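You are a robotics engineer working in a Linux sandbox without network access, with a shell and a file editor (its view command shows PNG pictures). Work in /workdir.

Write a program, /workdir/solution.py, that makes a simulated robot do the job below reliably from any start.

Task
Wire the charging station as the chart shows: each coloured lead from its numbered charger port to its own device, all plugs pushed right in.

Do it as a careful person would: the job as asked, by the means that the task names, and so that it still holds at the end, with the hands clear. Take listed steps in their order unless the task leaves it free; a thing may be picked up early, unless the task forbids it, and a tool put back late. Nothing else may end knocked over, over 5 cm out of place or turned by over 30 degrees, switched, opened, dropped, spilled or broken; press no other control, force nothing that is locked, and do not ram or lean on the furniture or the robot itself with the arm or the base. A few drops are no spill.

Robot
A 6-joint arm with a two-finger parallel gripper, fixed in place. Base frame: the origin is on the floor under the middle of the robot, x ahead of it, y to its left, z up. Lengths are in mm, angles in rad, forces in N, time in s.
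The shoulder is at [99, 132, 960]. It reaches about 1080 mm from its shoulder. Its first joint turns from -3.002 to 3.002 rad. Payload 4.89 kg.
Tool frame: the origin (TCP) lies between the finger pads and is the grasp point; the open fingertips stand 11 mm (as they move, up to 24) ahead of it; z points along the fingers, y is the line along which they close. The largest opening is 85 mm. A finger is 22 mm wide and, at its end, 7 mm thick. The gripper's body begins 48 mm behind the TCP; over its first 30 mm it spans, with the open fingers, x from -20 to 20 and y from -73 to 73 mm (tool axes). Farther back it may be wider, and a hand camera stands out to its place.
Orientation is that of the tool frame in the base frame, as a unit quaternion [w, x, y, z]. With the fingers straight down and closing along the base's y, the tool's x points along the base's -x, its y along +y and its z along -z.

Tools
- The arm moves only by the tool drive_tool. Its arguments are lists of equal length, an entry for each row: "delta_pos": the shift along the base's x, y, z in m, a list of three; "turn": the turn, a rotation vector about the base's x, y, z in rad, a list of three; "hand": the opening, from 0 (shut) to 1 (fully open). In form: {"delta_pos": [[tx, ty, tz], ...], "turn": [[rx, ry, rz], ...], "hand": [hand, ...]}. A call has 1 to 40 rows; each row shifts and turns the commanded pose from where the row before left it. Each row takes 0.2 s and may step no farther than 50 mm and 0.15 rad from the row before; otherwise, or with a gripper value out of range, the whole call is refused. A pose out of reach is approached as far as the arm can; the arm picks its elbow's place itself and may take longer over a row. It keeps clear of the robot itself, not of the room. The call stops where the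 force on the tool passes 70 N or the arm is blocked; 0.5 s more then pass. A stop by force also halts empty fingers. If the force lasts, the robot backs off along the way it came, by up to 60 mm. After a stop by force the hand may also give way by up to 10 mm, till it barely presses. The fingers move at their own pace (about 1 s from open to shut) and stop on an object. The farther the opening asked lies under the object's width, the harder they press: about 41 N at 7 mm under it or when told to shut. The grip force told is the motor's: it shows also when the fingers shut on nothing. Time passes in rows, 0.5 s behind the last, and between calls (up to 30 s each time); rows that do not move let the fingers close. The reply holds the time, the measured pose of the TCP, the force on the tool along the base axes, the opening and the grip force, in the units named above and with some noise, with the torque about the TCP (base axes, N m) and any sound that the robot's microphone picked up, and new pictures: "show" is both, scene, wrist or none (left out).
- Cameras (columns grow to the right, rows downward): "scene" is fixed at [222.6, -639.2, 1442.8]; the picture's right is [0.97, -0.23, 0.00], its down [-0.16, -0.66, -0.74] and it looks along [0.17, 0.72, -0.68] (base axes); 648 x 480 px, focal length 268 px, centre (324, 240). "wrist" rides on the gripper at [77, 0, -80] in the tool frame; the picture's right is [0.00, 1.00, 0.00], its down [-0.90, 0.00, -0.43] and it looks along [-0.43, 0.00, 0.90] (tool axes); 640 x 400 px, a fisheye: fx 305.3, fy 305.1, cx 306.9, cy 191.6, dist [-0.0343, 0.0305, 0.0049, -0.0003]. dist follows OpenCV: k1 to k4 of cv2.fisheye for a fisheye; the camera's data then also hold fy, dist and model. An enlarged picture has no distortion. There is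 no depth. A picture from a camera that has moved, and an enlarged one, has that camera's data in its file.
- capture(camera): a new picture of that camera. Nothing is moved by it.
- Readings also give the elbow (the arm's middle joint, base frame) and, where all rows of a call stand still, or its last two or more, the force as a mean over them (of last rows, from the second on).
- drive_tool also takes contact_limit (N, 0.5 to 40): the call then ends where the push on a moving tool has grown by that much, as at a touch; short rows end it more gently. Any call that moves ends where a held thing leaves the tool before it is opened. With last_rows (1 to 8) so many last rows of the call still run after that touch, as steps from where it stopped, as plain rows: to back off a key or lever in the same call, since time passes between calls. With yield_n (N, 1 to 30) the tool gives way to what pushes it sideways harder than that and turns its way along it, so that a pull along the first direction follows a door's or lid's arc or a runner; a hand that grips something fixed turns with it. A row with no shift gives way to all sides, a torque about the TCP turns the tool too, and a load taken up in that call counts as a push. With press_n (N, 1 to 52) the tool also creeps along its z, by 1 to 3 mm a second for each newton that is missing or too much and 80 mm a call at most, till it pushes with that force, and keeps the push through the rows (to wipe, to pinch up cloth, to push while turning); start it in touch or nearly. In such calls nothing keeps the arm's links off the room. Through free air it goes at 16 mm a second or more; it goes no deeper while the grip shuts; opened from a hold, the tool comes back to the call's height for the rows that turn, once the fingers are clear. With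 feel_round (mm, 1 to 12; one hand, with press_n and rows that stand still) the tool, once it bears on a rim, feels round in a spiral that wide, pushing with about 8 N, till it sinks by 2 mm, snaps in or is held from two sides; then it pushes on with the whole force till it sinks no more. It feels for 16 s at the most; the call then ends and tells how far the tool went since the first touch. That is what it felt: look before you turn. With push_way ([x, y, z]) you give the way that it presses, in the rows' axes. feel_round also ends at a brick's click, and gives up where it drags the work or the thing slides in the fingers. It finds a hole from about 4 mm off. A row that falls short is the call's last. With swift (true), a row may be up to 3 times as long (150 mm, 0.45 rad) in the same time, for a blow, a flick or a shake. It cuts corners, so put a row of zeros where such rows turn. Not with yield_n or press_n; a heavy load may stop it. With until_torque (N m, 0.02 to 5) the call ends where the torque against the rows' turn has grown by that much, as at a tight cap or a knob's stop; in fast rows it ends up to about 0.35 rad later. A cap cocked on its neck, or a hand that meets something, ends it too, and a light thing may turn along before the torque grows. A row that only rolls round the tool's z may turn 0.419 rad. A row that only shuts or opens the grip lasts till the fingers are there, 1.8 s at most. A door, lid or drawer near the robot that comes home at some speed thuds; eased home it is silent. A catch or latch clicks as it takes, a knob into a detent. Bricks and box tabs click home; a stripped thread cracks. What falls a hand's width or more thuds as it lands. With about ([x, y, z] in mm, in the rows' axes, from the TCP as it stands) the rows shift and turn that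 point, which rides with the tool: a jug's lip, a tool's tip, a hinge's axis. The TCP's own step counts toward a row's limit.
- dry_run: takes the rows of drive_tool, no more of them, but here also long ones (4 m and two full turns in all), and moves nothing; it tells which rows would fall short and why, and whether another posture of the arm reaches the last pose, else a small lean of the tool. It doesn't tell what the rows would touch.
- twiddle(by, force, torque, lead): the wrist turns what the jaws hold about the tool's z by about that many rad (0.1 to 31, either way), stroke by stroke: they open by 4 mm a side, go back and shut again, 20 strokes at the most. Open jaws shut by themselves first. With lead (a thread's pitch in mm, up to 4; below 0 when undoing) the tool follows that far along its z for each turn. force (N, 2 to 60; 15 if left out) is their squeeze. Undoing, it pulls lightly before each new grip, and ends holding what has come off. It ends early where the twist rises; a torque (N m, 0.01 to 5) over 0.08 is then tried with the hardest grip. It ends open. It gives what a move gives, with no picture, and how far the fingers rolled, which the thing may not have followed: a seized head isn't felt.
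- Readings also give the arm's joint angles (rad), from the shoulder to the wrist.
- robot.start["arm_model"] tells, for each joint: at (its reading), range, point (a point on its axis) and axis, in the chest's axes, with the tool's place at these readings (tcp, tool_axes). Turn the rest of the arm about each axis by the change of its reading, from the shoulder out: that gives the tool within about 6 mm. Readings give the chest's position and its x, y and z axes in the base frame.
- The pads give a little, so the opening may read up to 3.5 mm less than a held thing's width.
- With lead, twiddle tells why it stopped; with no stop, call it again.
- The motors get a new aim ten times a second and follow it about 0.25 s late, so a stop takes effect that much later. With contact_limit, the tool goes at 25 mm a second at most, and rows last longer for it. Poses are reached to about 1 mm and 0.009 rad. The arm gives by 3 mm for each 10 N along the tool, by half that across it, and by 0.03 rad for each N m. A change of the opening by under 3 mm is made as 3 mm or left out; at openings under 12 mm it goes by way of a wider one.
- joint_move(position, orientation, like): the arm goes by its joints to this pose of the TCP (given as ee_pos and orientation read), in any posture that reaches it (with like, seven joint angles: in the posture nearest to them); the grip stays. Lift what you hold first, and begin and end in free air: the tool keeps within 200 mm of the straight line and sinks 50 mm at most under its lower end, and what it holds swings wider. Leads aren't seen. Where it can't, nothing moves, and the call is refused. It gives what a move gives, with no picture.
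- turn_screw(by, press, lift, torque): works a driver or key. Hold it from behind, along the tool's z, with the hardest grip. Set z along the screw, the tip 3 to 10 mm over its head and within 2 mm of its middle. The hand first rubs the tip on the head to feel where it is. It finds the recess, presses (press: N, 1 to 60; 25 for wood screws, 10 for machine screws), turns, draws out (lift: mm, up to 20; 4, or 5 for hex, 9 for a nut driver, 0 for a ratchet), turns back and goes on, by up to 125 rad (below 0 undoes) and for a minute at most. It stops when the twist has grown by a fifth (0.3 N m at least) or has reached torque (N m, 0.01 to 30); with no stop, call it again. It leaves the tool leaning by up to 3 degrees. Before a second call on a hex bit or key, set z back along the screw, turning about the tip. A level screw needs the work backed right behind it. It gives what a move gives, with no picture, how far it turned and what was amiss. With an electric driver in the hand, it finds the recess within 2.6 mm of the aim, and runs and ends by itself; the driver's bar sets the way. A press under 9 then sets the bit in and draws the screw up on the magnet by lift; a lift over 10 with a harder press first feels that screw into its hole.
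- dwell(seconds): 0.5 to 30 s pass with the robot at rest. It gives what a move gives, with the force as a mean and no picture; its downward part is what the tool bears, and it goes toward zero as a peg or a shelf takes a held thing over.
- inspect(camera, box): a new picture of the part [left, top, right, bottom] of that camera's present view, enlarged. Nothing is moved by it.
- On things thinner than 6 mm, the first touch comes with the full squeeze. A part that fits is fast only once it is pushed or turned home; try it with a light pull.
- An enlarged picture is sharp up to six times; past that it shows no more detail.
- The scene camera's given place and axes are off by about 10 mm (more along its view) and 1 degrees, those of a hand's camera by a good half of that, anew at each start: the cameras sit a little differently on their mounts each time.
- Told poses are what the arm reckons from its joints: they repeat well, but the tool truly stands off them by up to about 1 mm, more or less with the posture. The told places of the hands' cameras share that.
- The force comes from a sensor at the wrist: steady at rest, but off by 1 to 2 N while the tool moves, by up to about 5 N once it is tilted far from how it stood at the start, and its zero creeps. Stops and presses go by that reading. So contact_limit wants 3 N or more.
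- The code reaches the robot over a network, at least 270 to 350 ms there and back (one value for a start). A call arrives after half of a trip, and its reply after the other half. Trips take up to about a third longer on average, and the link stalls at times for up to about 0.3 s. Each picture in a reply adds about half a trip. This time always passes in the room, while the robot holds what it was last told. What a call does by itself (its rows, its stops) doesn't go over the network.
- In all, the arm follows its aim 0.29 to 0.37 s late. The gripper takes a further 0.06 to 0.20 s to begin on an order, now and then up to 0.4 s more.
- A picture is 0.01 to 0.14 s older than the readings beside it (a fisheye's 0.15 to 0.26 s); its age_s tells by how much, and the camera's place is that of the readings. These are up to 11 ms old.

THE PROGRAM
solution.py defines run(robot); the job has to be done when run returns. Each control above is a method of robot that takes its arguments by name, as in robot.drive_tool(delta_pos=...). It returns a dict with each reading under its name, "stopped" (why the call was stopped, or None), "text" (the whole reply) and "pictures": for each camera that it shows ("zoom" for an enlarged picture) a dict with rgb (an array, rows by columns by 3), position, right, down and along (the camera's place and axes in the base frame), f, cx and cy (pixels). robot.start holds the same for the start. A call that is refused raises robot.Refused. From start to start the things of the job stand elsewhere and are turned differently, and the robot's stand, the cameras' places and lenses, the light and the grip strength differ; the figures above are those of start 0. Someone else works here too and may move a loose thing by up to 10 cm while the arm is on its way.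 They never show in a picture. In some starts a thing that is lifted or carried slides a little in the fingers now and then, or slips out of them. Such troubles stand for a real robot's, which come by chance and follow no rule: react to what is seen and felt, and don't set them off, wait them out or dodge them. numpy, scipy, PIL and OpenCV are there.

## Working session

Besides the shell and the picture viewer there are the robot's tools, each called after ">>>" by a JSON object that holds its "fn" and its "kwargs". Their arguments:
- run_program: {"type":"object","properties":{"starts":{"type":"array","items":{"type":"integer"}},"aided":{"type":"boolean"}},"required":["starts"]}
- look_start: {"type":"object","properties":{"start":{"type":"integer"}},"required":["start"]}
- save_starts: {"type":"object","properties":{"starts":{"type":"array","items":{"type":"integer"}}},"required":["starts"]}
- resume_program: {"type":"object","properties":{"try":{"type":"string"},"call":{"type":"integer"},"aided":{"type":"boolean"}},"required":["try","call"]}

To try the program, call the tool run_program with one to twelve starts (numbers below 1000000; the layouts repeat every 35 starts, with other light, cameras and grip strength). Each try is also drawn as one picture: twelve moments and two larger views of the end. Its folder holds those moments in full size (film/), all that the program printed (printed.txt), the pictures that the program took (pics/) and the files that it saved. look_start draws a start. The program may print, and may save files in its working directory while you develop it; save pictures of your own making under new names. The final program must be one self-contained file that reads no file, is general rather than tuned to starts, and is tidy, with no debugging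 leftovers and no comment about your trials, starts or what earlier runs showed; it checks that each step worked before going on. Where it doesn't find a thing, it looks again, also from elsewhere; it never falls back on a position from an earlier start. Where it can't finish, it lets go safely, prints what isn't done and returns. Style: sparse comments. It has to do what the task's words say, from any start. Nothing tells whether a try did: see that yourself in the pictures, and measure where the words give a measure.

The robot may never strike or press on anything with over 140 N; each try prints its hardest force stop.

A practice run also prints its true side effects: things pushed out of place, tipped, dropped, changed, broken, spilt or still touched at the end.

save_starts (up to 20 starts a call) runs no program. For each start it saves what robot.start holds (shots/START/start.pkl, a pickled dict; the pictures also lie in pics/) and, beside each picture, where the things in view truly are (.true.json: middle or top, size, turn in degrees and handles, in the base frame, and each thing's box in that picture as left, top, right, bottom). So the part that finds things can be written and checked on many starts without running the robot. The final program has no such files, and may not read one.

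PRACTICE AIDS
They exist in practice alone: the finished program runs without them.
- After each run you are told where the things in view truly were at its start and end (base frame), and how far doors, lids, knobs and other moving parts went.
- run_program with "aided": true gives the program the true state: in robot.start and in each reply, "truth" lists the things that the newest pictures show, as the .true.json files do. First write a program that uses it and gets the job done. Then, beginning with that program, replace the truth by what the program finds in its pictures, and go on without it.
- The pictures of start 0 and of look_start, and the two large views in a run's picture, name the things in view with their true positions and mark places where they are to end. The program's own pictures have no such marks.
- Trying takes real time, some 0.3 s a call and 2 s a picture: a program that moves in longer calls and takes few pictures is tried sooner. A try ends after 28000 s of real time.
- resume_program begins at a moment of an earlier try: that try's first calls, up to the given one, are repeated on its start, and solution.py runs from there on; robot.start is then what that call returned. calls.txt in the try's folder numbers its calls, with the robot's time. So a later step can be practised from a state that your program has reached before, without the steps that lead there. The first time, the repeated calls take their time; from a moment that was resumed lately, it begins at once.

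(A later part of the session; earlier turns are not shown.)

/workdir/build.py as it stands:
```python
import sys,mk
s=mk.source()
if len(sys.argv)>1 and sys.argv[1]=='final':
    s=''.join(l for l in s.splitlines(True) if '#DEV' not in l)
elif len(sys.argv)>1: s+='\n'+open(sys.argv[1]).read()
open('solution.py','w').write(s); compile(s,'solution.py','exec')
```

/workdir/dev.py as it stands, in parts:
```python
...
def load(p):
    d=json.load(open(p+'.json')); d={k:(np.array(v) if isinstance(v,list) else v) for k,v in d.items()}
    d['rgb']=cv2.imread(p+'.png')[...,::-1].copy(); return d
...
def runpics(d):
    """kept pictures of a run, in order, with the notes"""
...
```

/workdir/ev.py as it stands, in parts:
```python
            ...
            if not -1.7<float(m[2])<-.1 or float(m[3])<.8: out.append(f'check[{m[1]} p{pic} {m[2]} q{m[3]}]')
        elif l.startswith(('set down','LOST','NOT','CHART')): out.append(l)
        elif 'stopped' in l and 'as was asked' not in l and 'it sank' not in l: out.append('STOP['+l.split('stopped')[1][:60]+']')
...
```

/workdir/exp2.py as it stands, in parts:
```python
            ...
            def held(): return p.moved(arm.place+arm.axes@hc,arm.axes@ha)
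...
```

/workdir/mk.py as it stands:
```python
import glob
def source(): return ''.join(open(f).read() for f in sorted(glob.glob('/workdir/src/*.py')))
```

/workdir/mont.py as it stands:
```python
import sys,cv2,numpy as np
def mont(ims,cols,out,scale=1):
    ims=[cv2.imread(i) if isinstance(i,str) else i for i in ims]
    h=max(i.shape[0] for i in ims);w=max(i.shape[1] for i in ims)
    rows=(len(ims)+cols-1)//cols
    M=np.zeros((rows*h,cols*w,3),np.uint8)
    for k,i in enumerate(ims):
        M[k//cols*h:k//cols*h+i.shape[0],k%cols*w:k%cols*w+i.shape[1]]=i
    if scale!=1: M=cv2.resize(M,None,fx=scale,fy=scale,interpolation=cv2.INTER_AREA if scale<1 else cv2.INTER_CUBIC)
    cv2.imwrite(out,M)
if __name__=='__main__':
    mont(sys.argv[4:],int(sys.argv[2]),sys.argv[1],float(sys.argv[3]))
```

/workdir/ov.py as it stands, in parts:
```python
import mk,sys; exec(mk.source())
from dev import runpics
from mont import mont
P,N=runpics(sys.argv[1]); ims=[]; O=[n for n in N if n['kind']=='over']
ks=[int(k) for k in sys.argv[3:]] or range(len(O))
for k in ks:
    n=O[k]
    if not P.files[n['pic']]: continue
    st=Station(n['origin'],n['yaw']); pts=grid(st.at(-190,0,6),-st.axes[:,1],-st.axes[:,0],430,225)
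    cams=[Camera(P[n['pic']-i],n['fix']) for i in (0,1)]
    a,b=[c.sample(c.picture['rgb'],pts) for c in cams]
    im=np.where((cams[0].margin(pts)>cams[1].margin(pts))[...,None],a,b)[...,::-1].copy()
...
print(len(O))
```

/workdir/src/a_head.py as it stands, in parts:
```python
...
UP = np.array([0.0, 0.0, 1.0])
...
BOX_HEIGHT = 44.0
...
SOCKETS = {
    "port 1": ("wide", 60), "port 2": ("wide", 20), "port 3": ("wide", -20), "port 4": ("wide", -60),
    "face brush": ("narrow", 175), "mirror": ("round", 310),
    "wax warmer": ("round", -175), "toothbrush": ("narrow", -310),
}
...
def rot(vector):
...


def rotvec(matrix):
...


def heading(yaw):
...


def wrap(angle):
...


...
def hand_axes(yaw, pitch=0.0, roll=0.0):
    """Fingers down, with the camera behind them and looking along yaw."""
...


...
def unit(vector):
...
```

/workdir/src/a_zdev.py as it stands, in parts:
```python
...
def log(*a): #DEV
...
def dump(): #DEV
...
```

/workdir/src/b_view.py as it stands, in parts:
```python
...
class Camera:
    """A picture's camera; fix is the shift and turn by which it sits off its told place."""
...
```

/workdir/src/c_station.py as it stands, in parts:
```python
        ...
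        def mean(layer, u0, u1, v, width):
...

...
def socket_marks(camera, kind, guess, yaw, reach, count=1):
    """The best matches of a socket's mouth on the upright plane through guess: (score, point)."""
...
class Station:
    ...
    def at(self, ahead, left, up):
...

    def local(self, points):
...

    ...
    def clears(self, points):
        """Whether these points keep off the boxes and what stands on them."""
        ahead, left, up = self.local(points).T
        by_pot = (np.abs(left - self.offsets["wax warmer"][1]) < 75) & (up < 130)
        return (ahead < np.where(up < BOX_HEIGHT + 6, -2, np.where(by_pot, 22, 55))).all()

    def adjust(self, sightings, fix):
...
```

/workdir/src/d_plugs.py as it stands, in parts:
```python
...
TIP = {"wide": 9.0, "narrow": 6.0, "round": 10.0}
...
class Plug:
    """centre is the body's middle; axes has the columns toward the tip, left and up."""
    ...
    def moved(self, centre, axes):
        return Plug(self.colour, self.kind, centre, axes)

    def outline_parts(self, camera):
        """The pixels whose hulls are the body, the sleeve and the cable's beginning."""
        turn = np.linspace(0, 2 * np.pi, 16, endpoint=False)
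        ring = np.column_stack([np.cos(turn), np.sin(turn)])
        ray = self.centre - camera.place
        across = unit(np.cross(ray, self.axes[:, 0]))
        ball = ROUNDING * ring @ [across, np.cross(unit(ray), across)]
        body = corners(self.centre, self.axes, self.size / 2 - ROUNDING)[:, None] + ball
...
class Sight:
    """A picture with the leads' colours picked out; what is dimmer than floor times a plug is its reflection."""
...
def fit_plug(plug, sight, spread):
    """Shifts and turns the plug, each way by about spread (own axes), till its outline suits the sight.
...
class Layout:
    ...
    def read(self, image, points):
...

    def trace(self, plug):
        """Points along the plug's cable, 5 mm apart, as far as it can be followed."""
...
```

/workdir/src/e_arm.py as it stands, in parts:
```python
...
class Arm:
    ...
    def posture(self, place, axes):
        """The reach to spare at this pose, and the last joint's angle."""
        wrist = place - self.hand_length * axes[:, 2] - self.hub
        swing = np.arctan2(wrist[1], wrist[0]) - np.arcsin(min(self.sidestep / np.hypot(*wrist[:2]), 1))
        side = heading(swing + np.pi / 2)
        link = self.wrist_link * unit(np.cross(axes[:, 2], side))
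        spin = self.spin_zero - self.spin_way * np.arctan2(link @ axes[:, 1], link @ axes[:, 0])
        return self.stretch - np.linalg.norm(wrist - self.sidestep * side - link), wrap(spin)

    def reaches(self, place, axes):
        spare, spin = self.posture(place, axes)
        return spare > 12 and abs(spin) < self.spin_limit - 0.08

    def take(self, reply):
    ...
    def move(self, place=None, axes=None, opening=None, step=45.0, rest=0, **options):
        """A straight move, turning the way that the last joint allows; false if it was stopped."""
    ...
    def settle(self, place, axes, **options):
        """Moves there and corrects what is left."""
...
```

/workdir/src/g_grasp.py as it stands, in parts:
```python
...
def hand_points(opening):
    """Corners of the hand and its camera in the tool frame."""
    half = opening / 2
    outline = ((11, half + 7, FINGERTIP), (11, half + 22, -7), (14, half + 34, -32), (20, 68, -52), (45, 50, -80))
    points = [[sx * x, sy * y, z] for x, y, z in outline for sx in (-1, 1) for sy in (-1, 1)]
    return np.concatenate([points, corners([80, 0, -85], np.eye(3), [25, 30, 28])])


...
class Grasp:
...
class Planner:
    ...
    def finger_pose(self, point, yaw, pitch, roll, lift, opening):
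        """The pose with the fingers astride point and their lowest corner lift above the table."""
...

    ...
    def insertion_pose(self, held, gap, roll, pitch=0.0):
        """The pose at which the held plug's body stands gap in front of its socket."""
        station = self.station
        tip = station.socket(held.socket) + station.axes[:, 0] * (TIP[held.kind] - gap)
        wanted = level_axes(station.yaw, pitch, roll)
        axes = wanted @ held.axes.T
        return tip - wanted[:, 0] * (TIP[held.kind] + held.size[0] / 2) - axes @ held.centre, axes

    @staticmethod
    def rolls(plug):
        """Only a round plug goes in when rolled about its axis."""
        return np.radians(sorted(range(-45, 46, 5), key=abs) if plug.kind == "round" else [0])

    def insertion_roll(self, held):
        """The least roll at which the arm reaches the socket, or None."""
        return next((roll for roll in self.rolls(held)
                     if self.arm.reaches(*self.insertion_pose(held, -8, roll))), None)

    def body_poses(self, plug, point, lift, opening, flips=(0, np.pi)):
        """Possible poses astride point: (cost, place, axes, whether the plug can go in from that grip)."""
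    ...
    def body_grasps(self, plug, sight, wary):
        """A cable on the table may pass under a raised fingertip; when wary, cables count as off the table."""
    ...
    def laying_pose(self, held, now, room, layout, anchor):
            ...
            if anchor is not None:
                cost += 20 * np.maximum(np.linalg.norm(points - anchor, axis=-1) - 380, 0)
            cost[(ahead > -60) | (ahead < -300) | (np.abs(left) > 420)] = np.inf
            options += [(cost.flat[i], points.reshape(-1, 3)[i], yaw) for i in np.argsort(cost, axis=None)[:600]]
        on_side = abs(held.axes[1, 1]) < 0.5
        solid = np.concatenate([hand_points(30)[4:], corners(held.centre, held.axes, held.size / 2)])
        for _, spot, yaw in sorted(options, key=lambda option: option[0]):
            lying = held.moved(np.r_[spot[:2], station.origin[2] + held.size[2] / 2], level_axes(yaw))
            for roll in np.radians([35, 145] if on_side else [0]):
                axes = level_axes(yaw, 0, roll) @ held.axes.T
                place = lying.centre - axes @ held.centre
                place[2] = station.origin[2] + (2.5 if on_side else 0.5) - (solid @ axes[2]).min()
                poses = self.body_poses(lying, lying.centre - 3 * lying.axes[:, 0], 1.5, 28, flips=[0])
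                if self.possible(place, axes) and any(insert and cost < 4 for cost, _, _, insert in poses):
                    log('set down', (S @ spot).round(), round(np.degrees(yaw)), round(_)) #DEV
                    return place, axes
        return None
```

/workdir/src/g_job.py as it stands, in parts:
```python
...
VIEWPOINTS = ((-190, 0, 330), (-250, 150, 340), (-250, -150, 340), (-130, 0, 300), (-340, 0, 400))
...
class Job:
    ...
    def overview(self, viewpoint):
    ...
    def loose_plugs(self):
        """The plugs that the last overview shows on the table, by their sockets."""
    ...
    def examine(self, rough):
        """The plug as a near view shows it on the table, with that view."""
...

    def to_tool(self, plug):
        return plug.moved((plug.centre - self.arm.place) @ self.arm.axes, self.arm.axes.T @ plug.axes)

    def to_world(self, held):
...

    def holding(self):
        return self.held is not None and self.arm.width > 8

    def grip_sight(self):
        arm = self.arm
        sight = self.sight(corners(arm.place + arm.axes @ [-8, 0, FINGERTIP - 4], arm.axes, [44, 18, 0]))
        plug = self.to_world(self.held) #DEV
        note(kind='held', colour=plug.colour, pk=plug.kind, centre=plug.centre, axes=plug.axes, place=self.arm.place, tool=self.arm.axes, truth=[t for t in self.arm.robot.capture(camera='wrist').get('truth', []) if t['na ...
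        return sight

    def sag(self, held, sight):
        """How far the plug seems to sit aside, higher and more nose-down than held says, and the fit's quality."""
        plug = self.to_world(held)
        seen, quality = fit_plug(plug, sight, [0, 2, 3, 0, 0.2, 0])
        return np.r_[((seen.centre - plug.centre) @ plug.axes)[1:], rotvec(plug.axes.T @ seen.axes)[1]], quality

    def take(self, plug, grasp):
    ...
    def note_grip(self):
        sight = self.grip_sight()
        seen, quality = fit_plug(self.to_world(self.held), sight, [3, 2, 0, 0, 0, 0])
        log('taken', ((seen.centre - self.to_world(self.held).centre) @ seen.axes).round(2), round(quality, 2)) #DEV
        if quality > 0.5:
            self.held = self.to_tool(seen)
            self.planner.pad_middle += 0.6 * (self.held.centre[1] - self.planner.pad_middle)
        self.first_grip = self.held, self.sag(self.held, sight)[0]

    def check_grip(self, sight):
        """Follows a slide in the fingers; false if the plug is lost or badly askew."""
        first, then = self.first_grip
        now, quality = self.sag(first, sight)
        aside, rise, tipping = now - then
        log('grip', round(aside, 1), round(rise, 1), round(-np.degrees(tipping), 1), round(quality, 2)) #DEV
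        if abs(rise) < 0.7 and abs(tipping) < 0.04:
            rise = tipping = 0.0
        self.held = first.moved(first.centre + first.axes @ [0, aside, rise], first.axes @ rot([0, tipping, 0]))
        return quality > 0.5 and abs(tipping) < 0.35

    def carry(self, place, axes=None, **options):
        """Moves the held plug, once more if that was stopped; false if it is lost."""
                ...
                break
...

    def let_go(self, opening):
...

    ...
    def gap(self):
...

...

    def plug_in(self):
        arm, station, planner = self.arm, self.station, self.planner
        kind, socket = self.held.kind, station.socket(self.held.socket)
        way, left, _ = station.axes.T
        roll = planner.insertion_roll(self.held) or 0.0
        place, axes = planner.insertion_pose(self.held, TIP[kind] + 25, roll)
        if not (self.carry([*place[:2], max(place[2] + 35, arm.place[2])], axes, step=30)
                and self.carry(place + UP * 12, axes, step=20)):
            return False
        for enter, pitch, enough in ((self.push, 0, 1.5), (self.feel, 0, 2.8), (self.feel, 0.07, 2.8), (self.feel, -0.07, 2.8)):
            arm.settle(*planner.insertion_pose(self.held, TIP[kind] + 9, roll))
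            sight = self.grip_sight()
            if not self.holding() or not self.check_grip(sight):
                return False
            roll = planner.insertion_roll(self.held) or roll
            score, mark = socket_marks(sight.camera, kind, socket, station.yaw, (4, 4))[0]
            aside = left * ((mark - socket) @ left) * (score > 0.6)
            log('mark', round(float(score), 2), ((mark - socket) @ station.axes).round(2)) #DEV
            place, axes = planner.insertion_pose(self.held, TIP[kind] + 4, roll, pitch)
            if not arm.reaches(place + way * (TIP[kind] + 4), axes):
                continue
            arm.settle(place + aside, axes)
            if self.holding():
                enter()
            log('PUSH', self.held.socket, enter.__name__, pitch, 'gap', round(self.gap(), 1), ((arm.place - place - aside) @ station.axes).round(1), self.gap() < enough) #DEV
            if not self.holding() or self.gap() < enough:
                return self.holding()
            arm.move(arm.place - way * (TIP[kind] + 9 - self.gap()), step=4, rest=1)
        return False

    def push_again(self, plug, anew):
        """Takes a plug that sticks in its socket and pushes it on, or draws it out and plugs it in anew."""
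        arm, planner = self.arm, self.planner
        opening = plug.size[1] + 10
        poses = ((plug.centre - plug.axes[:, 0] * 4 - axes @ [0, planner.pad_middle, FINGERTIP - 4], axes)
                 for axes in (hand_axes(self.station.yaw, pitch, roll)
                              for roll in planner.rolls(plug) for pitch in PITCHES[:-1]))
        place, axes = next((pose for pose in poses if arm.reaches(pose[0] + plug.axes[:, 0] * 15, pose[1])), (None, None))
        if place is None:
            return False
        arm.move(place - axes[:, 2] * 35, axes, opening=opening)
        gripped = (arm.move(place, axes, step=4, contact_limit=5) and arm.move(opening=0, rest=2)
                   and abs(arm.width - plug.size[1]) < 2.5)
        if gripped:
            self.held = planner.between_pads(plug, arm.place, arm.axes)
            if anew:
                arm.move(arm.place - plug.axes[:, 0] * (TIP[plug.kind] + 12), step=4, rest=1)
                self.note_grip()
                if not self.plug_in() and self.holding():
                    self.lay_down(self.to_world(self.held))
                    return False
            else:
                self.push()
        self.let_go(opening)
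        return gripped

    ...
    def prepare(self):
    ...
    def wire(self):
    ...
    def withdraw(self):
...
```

```bash
cd /workdir && python3 - <<'E'
import json,glob,numpy as np,pickle
S=np.array([[1,-1,0],[1,1,0],[0,0,2**.5]])/2**.5
n=0
for f in sorted(glob.glob('shots/**/*.true.json',recursive=True)+glob.glob('start0/**/*.true.json',recursive=True)):
    for t in json.load(open(f))['things']:
        if 'plug' in t['name'] or 'lead' in t['name']: continue
        k=t['name']
        globals().setdefault('seen',{}).setdefault(k,(f,t))
for k,(f,t) in seen.items(): print(f,k,(S@t['centre']).round() if 'centre' in t else '',{a:v for a,v in t.items() if a not in('name','centre','box')})
E
python3 - <<'E'
import cv2
im=cv2.imread('/workdir/runs/013_start17/film/'+sorted(__import__('os').listdir('/workdir/runs/013_start17/film'))[7]); print(im.shape)
import os
fs=sorted(os.listdir('/workdir/runs/013_start17/film')); print(fs)
import numpy as np
ims=[cv2.resize(cv2.imread('/workdir/runs/013_start17/film/'+f)[60:330,200:520],None,fx=1.4,fy=1.4,interpolation=cv2.INTER_CUBIC) for f in fs[5:11]]
cv2.imwrite('/workdir/v/a.png',np.vstack([np.hstack(ims[:3]),np.hstack(ims[3:])]))
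E
```

```text
shots/1/pics/000_scene.true.json electric toothbrush [771. 140. 890.] {'size': [28.0, 28.0, 212.0], 'yaw': -135.0, 'tilt': 0, 'foot_top_z': [784.0, 996.0]}
shots/18/pics/000_scene.true.json face brush [821. 474. 819.] {'size': [47.0, 47.0, 70.0], 'yaw': -135.0, 'tilt': 0, 'foot_top_z': [784.0, 854.0]}
shots/22/pics/000_scene.true.json wiring chart [928. 379. 905.] {'size': [426.0, 185.0, 330.0], 'yaw': -134.0, 'tilt': 0, 'foot_top_z': [740.0, 1070.0]}
(400, 640, 3)
['00_0s.png', '01_26s.png', '02_46s.png', '03_77s.png', '04_98s.png', '05_128s.png', '06_152s.png', '07_193s.png', '08_235s.png', '09_299s.png', '10_354s.png', '11_432s.png']
```

View /workdir/v/a.png

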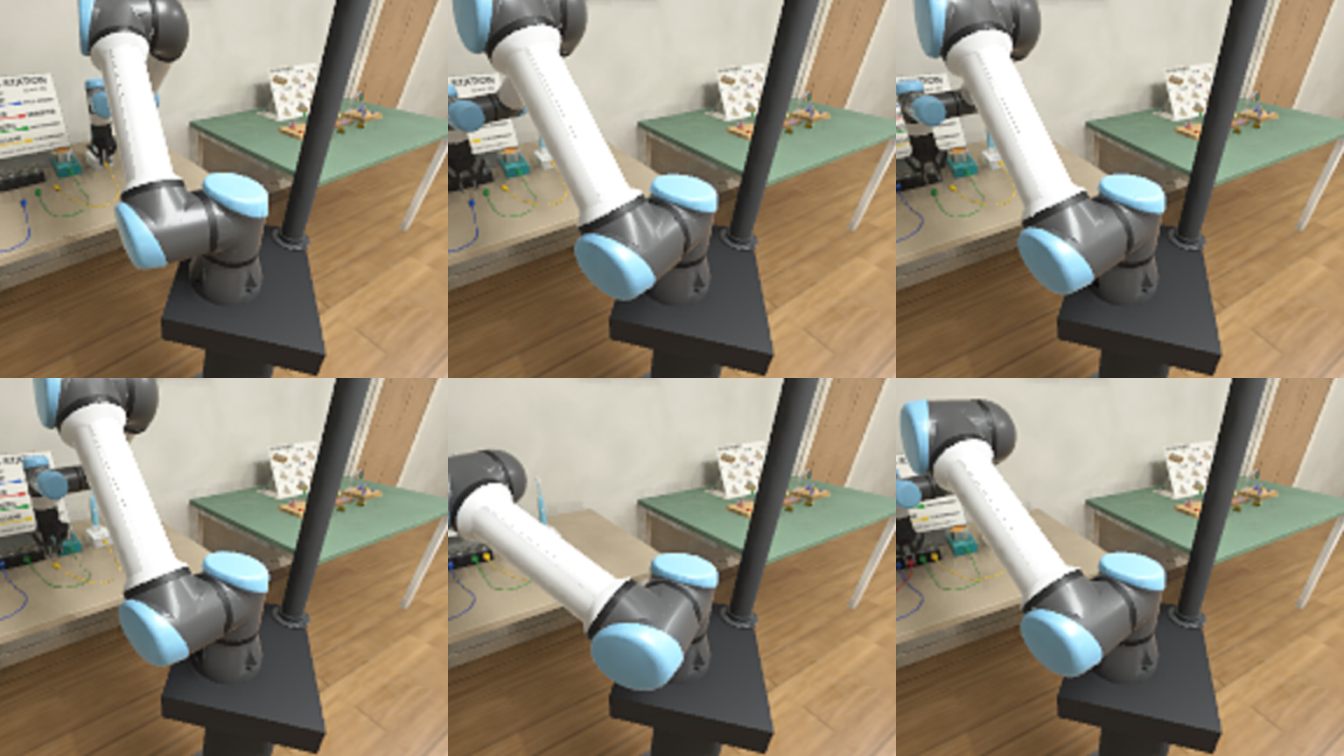

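```bash
cd /workdir && cat > ed.py <<'E'
def edit(p,*pairs):
    s=open(p).read()
    for a,b in zip(pairs[::2],pairs[1::2]):
        assert s.count(a)==1,(s.count(a),a)
        s=s.replace(a,b)
    open(p,'w').write(s)
E
python3 - <<'E'
from ed import edit
edit('src/e_arm.py',
'''"""The reach to spare at this pose, and the last joint's angle."""''',
'''"""The reach to spare at this pose, the last joint's angle, and the fingers' lean along the elbow's axis."""''',
"- link), wrap(spin)\n","- link), wrap(spin), axes[:, 2] @ side\n",
"""        spare, spin = self.posture(place, axes)
        return spare > 12 and abs(spin) < self.spin_limit - 0.08
""",'''        """A large lean would bring the wrist near its singularity."""
        spare, spin, lean = self.posture(place, axes)
        return spare > 12 and abs(spin) < self.spin_limit - 0.08 and abs(lean) < 0.73
''')
edit('src/c_station.py',
"""        return (ahead < np.where(up < BOX_HEIGHT + 6, -2, np.where(by_pot, 22, 55))).all()
""","""        by_chart = (np.abs(left) < 110) | (up > 275)
        return (ahead < np.select([up < BOX_HEIGHT + 6, by_pot, by_chart], [-2, 22, 125], 62)).all()
""")
edit('src/g_grasp.py',
'''"""Corners of the hand and its camera in the tool frame."""''','''"""Corners of the fingertips, the hand, the wrist and the camera in the tool frame."""''',
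"(20, 68, -52), (45, 50, -80))","(20, 68, -52), (45, 50, -80),\n               (40, 40, -160), (42, 42, -235), (42, 42, -310))",
'''    def insertion_roll(self, held):
        """The least roll at which the arm reaches the socket, or None."""
        return next((roll for roll in self.rolls(held)
                     if self.arm.reaches(*self.insertion_pose(held, -8, roll))), None)
''','''    def insertion_roll(self, held, pitch=0.0):
        """The least roll at which the plug can be put in, or None."""
        for roll in self.rolls(held):
            place, axes = self.insertion_pose(held, 0, roll, pitch)
            if (self.arm.reaches(place + self.station.axes[:, 0] * 8, axes)
                    and self.station.clears(place + hand_points(held.size[1])[8:] @ axes.T)):
                return roll
        return None
''',
"np.radians([35, 145] if on_side else [0])","np.radians([45, 135] if on_side else [0])")
s=open('src/g_job.py').read()
a=s.index("    def plug_in(self):"); b=s.index("    def push_again(")
s=s[:a]+'''    def plug_in(self):
        arm, station, planner = self.arm, self.station, self.planner
        kind, socket = self.held.kind, station.socket(self.held.socket)
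        way, left, _ = station.axes.T
        roll = planner.insertion_roll(self.held) or 0.0
        place, axes = planner.insertion_pose(self.held, TIP[kind] + 25, roll)
        if not (self.carry([*place[:2], max(place[2] + 35, arm.place[2])], axes, step=30)
                and self.carry(place + UP * 12, axes, step=20)):
            return False
        ready = planner.insertion_pose(self.held, TIP[kind] + 9, roll)
        for enter, pitch, enough in ((self.push, 0, 1.5), (self.feel, 0, 2.8),
                                     (self.feel, 0.07, 2.8), (self.feel, -0.07, 2.8)):
            arm.settle(*ready)
            sight = self.grip_sight()
            if not self.holding() or not self.check_grip(sight):
                return False
            roll = planner.insertion_roll(self.held, pitch)
            if roll is None:
                continue
            score, mark = socket_marks(sight.camera, kind, socket, station.yaw, (4, 4))[0]
            aside = left * ((mark - socket) @ left) * (score > 0.6)
            log('mark', round(float(score), 2), ((mark - socket) @ station.axes).round(2)) #DEV
            ready = planner.insertion_pose(self.held, TIP[kind] + 9, roll, pitch)
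            place, axes = planner.insertion_pose(self.held, TIP[kind] + 4, roll, pitch)
            arm.settle(place + aside, axes)
            if self.holding():
                enter()
            log('PUSH', self.held.socket, enter.__name__, pitch, 'gap', round(self.gap(), 1), ((arm.place - place - aside) @ station.axes).round(1), self.gap() < enough) #DEV
            if not self.holding() or self.gap() < enough:
                return self.holding()
            arm.move(arm.place - way * (TIP[kind] + 9 - self.gap()), step=4, rest=1)
        return False

'''+s[b:]
open('src/g_job.py','w').write(s)
E
cat > exp3.py <<'E'
def truth_of(job,plug):
    return [t for t in job.arm.robot.capture(camera='wrist').get('truth',[]) if t['name']==f'{plug.colour} {plug.kind} plug']
def tumble(job, name):
    """drops the plug from a hand that points away from the robot, in the arm's plane"""
    arm=job.arm; st=job.station
    job.overview(VIEWPOINTS[0]); loose=job.loose_plugs()
    if name not in loose: return True
    plug,sight=job.examine(loose[name])
    if plug is None: return True
    t=truth_of(job,plug)
    if t:
        off=abs(wrap(np.radians(t[0]['yaw']+90)-plug.yaw))
        log('TUMBLED',name,round(np.degrees(off)),t[0]['centre'],t[0]['size'],plug.upright)
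        if off>2 or t[0]['centre'][2]>746.4: return True
    g=min(job.planner.body_grasps(plug,sight,False),key=lambda g:g.cost,default=None)
    if g is None or not job.take(plug,g): job.let_go(30); return True
    top=st.at(-150,np.clip(st.local(plug.centre)[1],-120,160),190)
    arm.move(arm.place+UP*80,step=25)
    wrist=top-arm.hub; swing=np.arctan2(wrist[1],wrist[0])-np.arcsin(arm.sidestep/(np.hypot(*wrist[:2])-200))
    flat=hand_axes(swing+np.pi/2); arm.move(top,flat,step=25,rest=1)
    poses=[rot(-heading(swing+np.pi/2)*a)@flat for a in np.linspace(0,1.35,8)]
    ok=all(arm.reaches(top,A) and abs(arm.posture(top,A)[2])<.35 for A in poses) and poses[-1][:,2]@heading(swing)>.9
    if ok:
        turn=rotvec(poses[-1]@flat.T)
        text=arm.robot.dry_run(delta_pos=[[0,0,0]]*12,turn=[(turn/12).tolist()]*12,hand=[0]*12)['text']; log('TUMBLED dry',text[:150].replace('\n',' '))
        arm.move(top,poses[-1],rest=1)
    job.held=None; arm.move(opening=50,rest=5)
    arm.move(top+UP*40,rot(heading(swing+np.pi/2)*0)@flat)
    return not ok
def run(robot):
    job=Job(robot)
    try:
        job.prepare()
        for name in ('port 3','port 1'):
            for _ in range(4):
                if tumble(job,name): break
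        job.wire()
    finally: dump()
    job.withdraw(); print(sorted(set(SOCKETS)-job.seated))
E
python3 build.py exp3.py; sed -i "s/'set down','LOST','NOT','CHART'/'set down','LOST','NOT','CHART','IN SOCKET','TUMBLED'/" ev.py
```

```text
(no output)
```

>>> {"fn": "run_program", "kwargs": {"starts": [17], "aided": true}}

```text
start 17: the program ran to its end; ended at 723 s after 386 calls; force stops 0; side effects: none; picture: runs/015_start17/film.png
truly, at the start (base frame, mm): red lead middle [788.0, 51.0, 743.0]; red wide plug middle [870.0, -73.0, 745.0], turned -123.0 degrees; red round plug middle [935.0, 27.0, 746.0], turned -123.0 degrees; blue lead middle [684.0, -76.0, 743.0]; blue wide plug middle [730.0, -218.0, 745.0], turned -138.0 degrees; blue narrow plug middle [818.0, -137.0, 745.0], turned -138.0 degrees; yellow lead middle [545.0, -261.0, 743.0]; yellow wide plug middle [678.0, -332.0, 745.0], turned -140.0 degrees; yellow narrow plug middle [579.0, -402.0, 745.0], turned -139.0 degrees; green lead middle [588.0, -231.0, 743.0]; green wide plug middle [725.0, -289.0, 745.0], turned -138.0 degrees; green round plug middle [636.0, -370.0, 746.0], turned -138.0 degrees; electric toothbrush middle [644.0, -588.0, 890.0], turned -135.0 degrees
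truly, at the end (base frame, mm): red lead middle [829.0, -98.0, 754.0]; red wide plug middle [810.0, -287.0, 768.0], turned -135.0 degrees; red round plug middle [1015.0, -82.0, 768.0], turned -135.0 degrees; blue lead middle [788.0, -118.0, 751.0]; blue wide plug middle [838.0, -258.0, 768.0], turned -135.0 degrees; blue narrow plug middle [919.0, -176.0, 768.0], turned -135.0 degrees; yellow lead middle [575.0, -344.0, 753.0]; yellow wide plug middle [753.0, -343.0, 768.0], turned -135.0 degrees; yellow narrow plug middle [576.0, -519.0, 768.0], turned -135.0 degrees; green lead middle [638.0, -272.0, 751.0]; green wide plug middle [782.0, -315.0, 769.0], turned -135.0 degrees; green round plug middle [672.0, -425.0, 768.0], turned -135.0 degrees; face brush middle [987.0, -245.0, 819.0], turned -135.0 degrees
[]
```

```bash
cd /workdir && python3 ev.py 015 | cut -c1-200; grep TUMBLED runs/015_start17/log.txt | cut -c1-170; python3 ov.py runs/015_start17 4 1 2 3 4 5 6 7 8
```

```text
015_start17 12 grasps, 4 plain; order cost 0.0 pics 96
  0 TUMBLED port 3 0 [725.0, -289.0, 745.0] [18.0, 11.0, 47.0] True TUMBLED dry every row is in reach TUMBLED port 3 0 [721.0, -342.0, 746.0] [18.0, 11.0, 47.0] True TUMBLED dry every row is in reach 
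  1 port 3 p32: c2.9 insert off-3. NOT TAKEN 25.6
  2 port 3 p35: c2.9 insert off-3. NOT TAKEN 25.6
  3 face brush p38: c0.0 insert off-3. grip[-0.8, 1.8, -2.9, 0.77] push(1.3;0.6,1.5) check[face brush p41 0.13 q0.98]
  5 mirror p51: c1.0 insert off-3. grip[-0.2, 0.9, -3.2, 0.77] push(0.0;-0.,-0.5) check[mirror p54 0.33 q0.97]
  6 port 2 p58: c0.0 insert off-3. grip[0.2, 1.2, -1.3, 0.84] push(-0.1;0.2,1.1)
  8 port 3 p70: c8.9 shift off16. set down [724. 288. 747.] -53 84
  11 port 4 p85: c0.3 insert off-4.8 grip[0.3, 1.3, -1.8, 0.82] push(0.0;0.3,0.9)
TUMBLED port 3 0 [725.0, -289.0, 745.0] [18.0, 11.0, 47.0] True
TUMBLED dry every row is in reach
TUMBLED port 3 0 [721.0, -342.0, 746.0] [18.0, 11.0, 47.0] True
TUMBLED dry every row is in reach
TUMBLED port 3 1 [682.0, -361.0, 747.0] [18.0, 11.0, 47.0] True
TUMBLED port 1 1 [730.0, -218.0, 745.0] [18.0, 11.0, 47.0] True
TUMBLED dry every row is in reach
TUMBLED port 1 1 [840.0, -252.0, 745.0] [18.0, 11.0, 47.0] True
17
```

View /workdir/v/a.png

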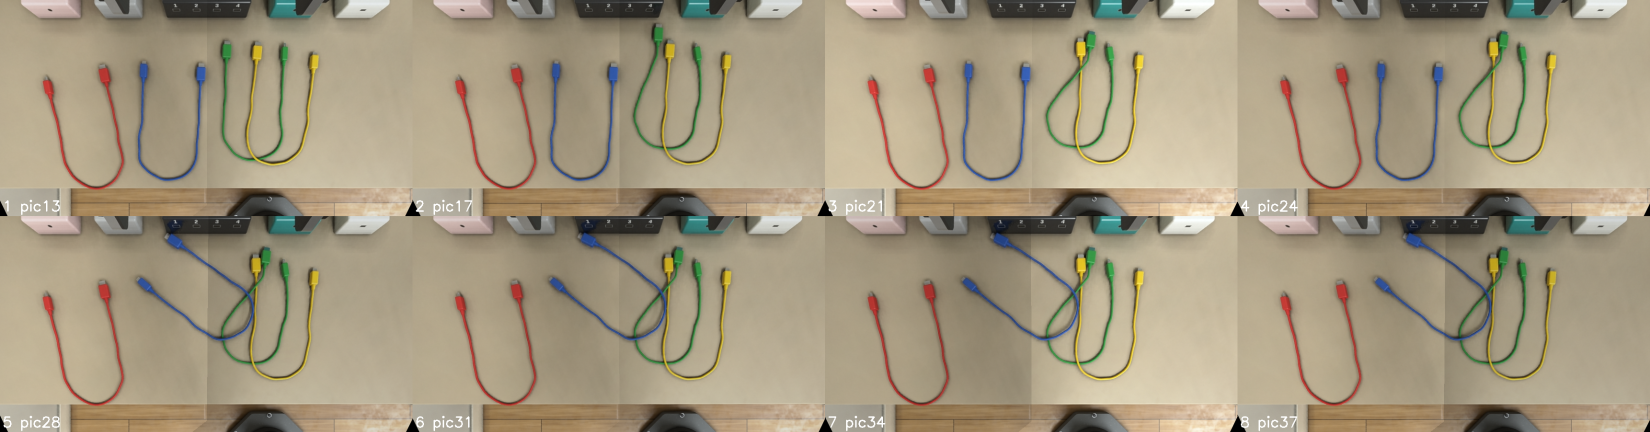

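```bash
cd /workdir && cat > exp4.py <<'E'
def turn_over(job,name):
    arm=job.arm; st=job.station
    job.overview(VIEWPOINTS[0]); loose=job.loose_plugs()
    path=job.layout.trace(loose[name]); i=min(46,len(path)-3)
    back=unit(path[i+2]-path[i-2]); yaw=np.arctan2(back[1],back[0])
    place,axes=job.planner.finger_pose(path[i],yaw,0,0,0.3,16)
    other=hand_axes(yaw+np.pi); way=heading(loose[name].yaw)
    top=place+UP*290+way*170
    if not (arm.reaches(place,axes) and arm.reaches(top,axes) and arm.reaches(top,other)): log('TUMBLED no'); return
    if not job.take(loose[name],Grasp(0,place,axes,16,'drag')): job.let_go(16); log('TUMBLED missed'); return
    arm.move(place+UP*200+way*60,step=12); arm.move(top,step=12)
    arm.move(top,other,rest=10)
    for s,h in ((160,240),(130,200),(70,130),(20,60),(0,6)): arm.move(place+way*s+UP*h,other,step=8)
    job.let_go(16)
    job.overview(VIEWPOINTS[0])
    log('TUMBLED',[(t['name'],t['centre'],t['yaw']) for t in arm.robot.capture(camera='wrist').get('truth',[]) if t['name'].startswith(loose[name].colour) and 'plug' in t['name']])
def run(robot):
    job=Job(robot)
    try:
        job.prepare()
        turn_over(job,'port 1')
        job.wire()
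    finally: dump()
    job.withdraw(); print(sorted(set(SOCKETS)-job.seated))
E
python3 build.py exp4.py
```

```text
(no output)
```

>>> {"fn": "run_program", "kwargs": {"starts": [17], "aided": true}}

```text
start 17: the program ran to its end; ended at 517 s after 293 calls; force stops 0; side effects: none; picture: runs/016_start17/film.png
truly, at the start (base frame, mm): red lead middle [788.0, 51.0, 743.0]; red wide plug middle [870.0, -73.0, 745.0], turned -123.0 degrees; red round plug middle [935.0, 27.0, 746.0], turned -123.0 degrees; blue lead middle [684.0, -76.0, 743.0]; blue wide plug middle [730.0, -218.0, 745.0], turned -138.0 degrees; blue narrow plug middle [818.0, -137.0, 745.0], turned -138.0 degrees; yellow lead middle [545.0, -261.0, 743.0]; yellow wide plug middle [678.0, -332.0, 745.0], turned -140.0 degrees; yellow narrow plug middle [579.0, -402.0, 745.0], turned -139.0 degrees; green lead middle [588.0, -231.0, 743.0]; green wide plug middle [725.0, -289.0, 745.0], turned -138.0 degrees; green round plug middle [636.0, -370.0, 746.0], turned -138.0 degrees; electric toothbrush middle [644.0, -588.0, 890.0], turned -135.0 degrees
truly, at the end (base frame, mm): red lead middle [829.0, -98.0, 753.0]; red wide plug middle [810.0, -287.0, 768.0], turned -135.0 degrees; red round plug middle [1015.0, -82.0, 767.0], turned -135.0 degrees; blue lead middle [787.0, -153.0, 757.0]; blue wide plug middle [838.0, -258.0, 769.0], turned 45.0 degrees; blue narrow plug middle [919.0, -176.0, 768.0], turned 45.0 degrees; yellow lead middle [578.0, -341.0, 753.0]; yellow wide plug middle [753.0, -343.0, 768.0], turned -135.0 degrees; yellow narrow plug middle [576.0, -519.0, 768.0], turned -135.0 degrees; green lead middle [636.0, -272.0, 751.0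]; green wide plug middle [782.0, -315.0, 768.0], turned -135.0 degrees; green round plug middle [672.0, -425.0, 768.0], turned -135.0 degrees; face brush middle [987.0, -245.0, 819.0], turned -135.0 degrees
[]
```

```bash
cd /workdir && python3 ev.py 016 all | cut -c1-260; python3 build.py
```

```text
016_start17 9 grasps, 3 plain; order cost 1.0 pics 73
  0 TUMBLED [('blue wide plug', [751.0, -121.0, 745.0], 24.0), ('blue narrow plug', [711.0, -161.0, 745.0], 62.0)]
  1 port 3 p18: c0.0 insert off-3. push(-0.5;0.5,0.4)
  2 port 4 p24: c0.3 insert off-4.8 push(-0.6;0.1,0.2)
  3 wax warmer p30: c0.3 insert off-4.7 push(0.3;0.2,0.6) check[wax warmer p33 0.16 q0.97]
  4 toothbrush p37: c0.0 insert off-3. push(-0.1;0.2,0.1) check[toothbrush p40 -0.07 q0.93]
  5 mirror p43: c1.0 insert off-3. grip[-0.1, 1.8, -3.8, 0.77] push(0.2;-0.1,0.1) check[mirror p46 0.43 q0.95] check[mirror p47 0.41 q0.96]
  6 face brush p50: c0.0 insert off-3. push(0.5;0.5,0.2)
  7 port 1 p56: c0.0 insert off-3. grip[-1.0, -1.3, 2.0, 0.89] push(-1.3;0.7,-0.7)
  8 port 2 p62: c0.0 insert off-3. grip[-0.0, 1.5, -1.2, 0.9] push(0.3;0.4,1.2) check[toothbrush p73 -0.05 q0.93]
```

```bash
cd /workdir && python3 - <<'E'
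from ed import edit
edit('src/d_plugs.py',
"""        return Plug(self.colour, self.kind, centre, axes)
""",'''        return Plug(self.colour, self.kind, centre, axes)

    def into(self, frame):
        """The plug in the frame of the tool or a camera."""
        return self.moved((self.centre - frame.place) @ frame.axes, frame.axes.T @ self.axes)

    def out_of(self, frame):
        return self.moved(frame.place + frame.axes @ self.centre, frame.axes @ self.axes)
''')
s=open('src/g_job.py').read()
a=s.index("    def to_tool("); b=s.index("    def holding(")
s=s[:a]+'''    def in_hand(self):
        return self.held.out_of(self.arm)

'''+s[b:]
s=s.replace("self.to_world(self.held)","self.in_hand()")
open('src/g_job.py','w').write(s)
edit('src/g_job.py',
'''    def sag(self, held, sight):
        """How far the plug seems to sit aside, higher and more nose-down than held says, and the fit's quality."""
        plug = self.to_world(held)
''','''    @staticmethod
    def sag(plug, sight):
        """How far the plug seems to sit aside, higher and more nose-down, and the fit's quality."""
''',
"self.held = self.to_tool(seen)","self.held = seen.into(self.arm)",
"self.first_grip = self.held, self.sag(self.held, sight)[0]","self.first_grip = self.held, self.in_hand().into(sight.camera), self.sag(self.in_hand(), sight)[0]",
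"""        first, then = self.first_grip
        now, quality = self.sag(first, sight)
        aside, rise, tipping = now - then
""","""        first, viewed, then = self.first_grip
        plug = viewed.out_of(sight.camera)
        now, quality = self.sag(plug, sight)
        aside, rise, tipping = now - then
        aside += (plug.into(self.arm).centre - first.centre) @ first.axes[:, 1]
""")
E
python3 build.py; cat > t16.py <<'E'
import mk,sys,glob; exec(mk.source())
from dev import runpics
from multiprocessing import Pool
def job(d):
    P,N=runpics(d); out=[]; first=None
    for n in N:
        if n['kind']=='over': o=n; first=None
        if n['kind']=='held':
            s=Sight(Camera(P[n['pic']],o['fix']),o['gains']); pl=Plug(n['colour'],n['pk'],n['centre'],n['axes'])
            class A: place=n['place']; axes=n['tool']
            if first is None:
                pl,q=fit_plug(pl,s,[3,2,0,0,0,0]); first=pl.into(A),pl.into(s.camera),Job.sag(pl,s)[0]
            else:
                r=[Job.sag(p,s)[0]-first[2] for p in (first[0].out_of(A),first[1].out_of(s.camera))]
                out.append([r[0][1],np.degrees(r[0][2]),r[1][1],np.degrees(r[1][2])])
    return out
R=np.array(sum(Pool(2).map(job,['runs/016_start17','runs/013_start15','runs/013_start20','runs/013_start25','runs/013_start12']),[]))
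print(len(R),np.sqrt((R**2).mean(0)).round(2),np.abs(R).max(0).round(1)); print(R[np.abs(R[:,2])>.6].round(1))
E
time python3 t16.py
```

```text
40 [0.78 1.72 0.22 1.26] [1.9 5.6 0.6 4.2]
[[-1.2 -5.6 -0.6 -4.2]]
real	0m24.365s
user	0m40.609s
sys	0m0.334s
```

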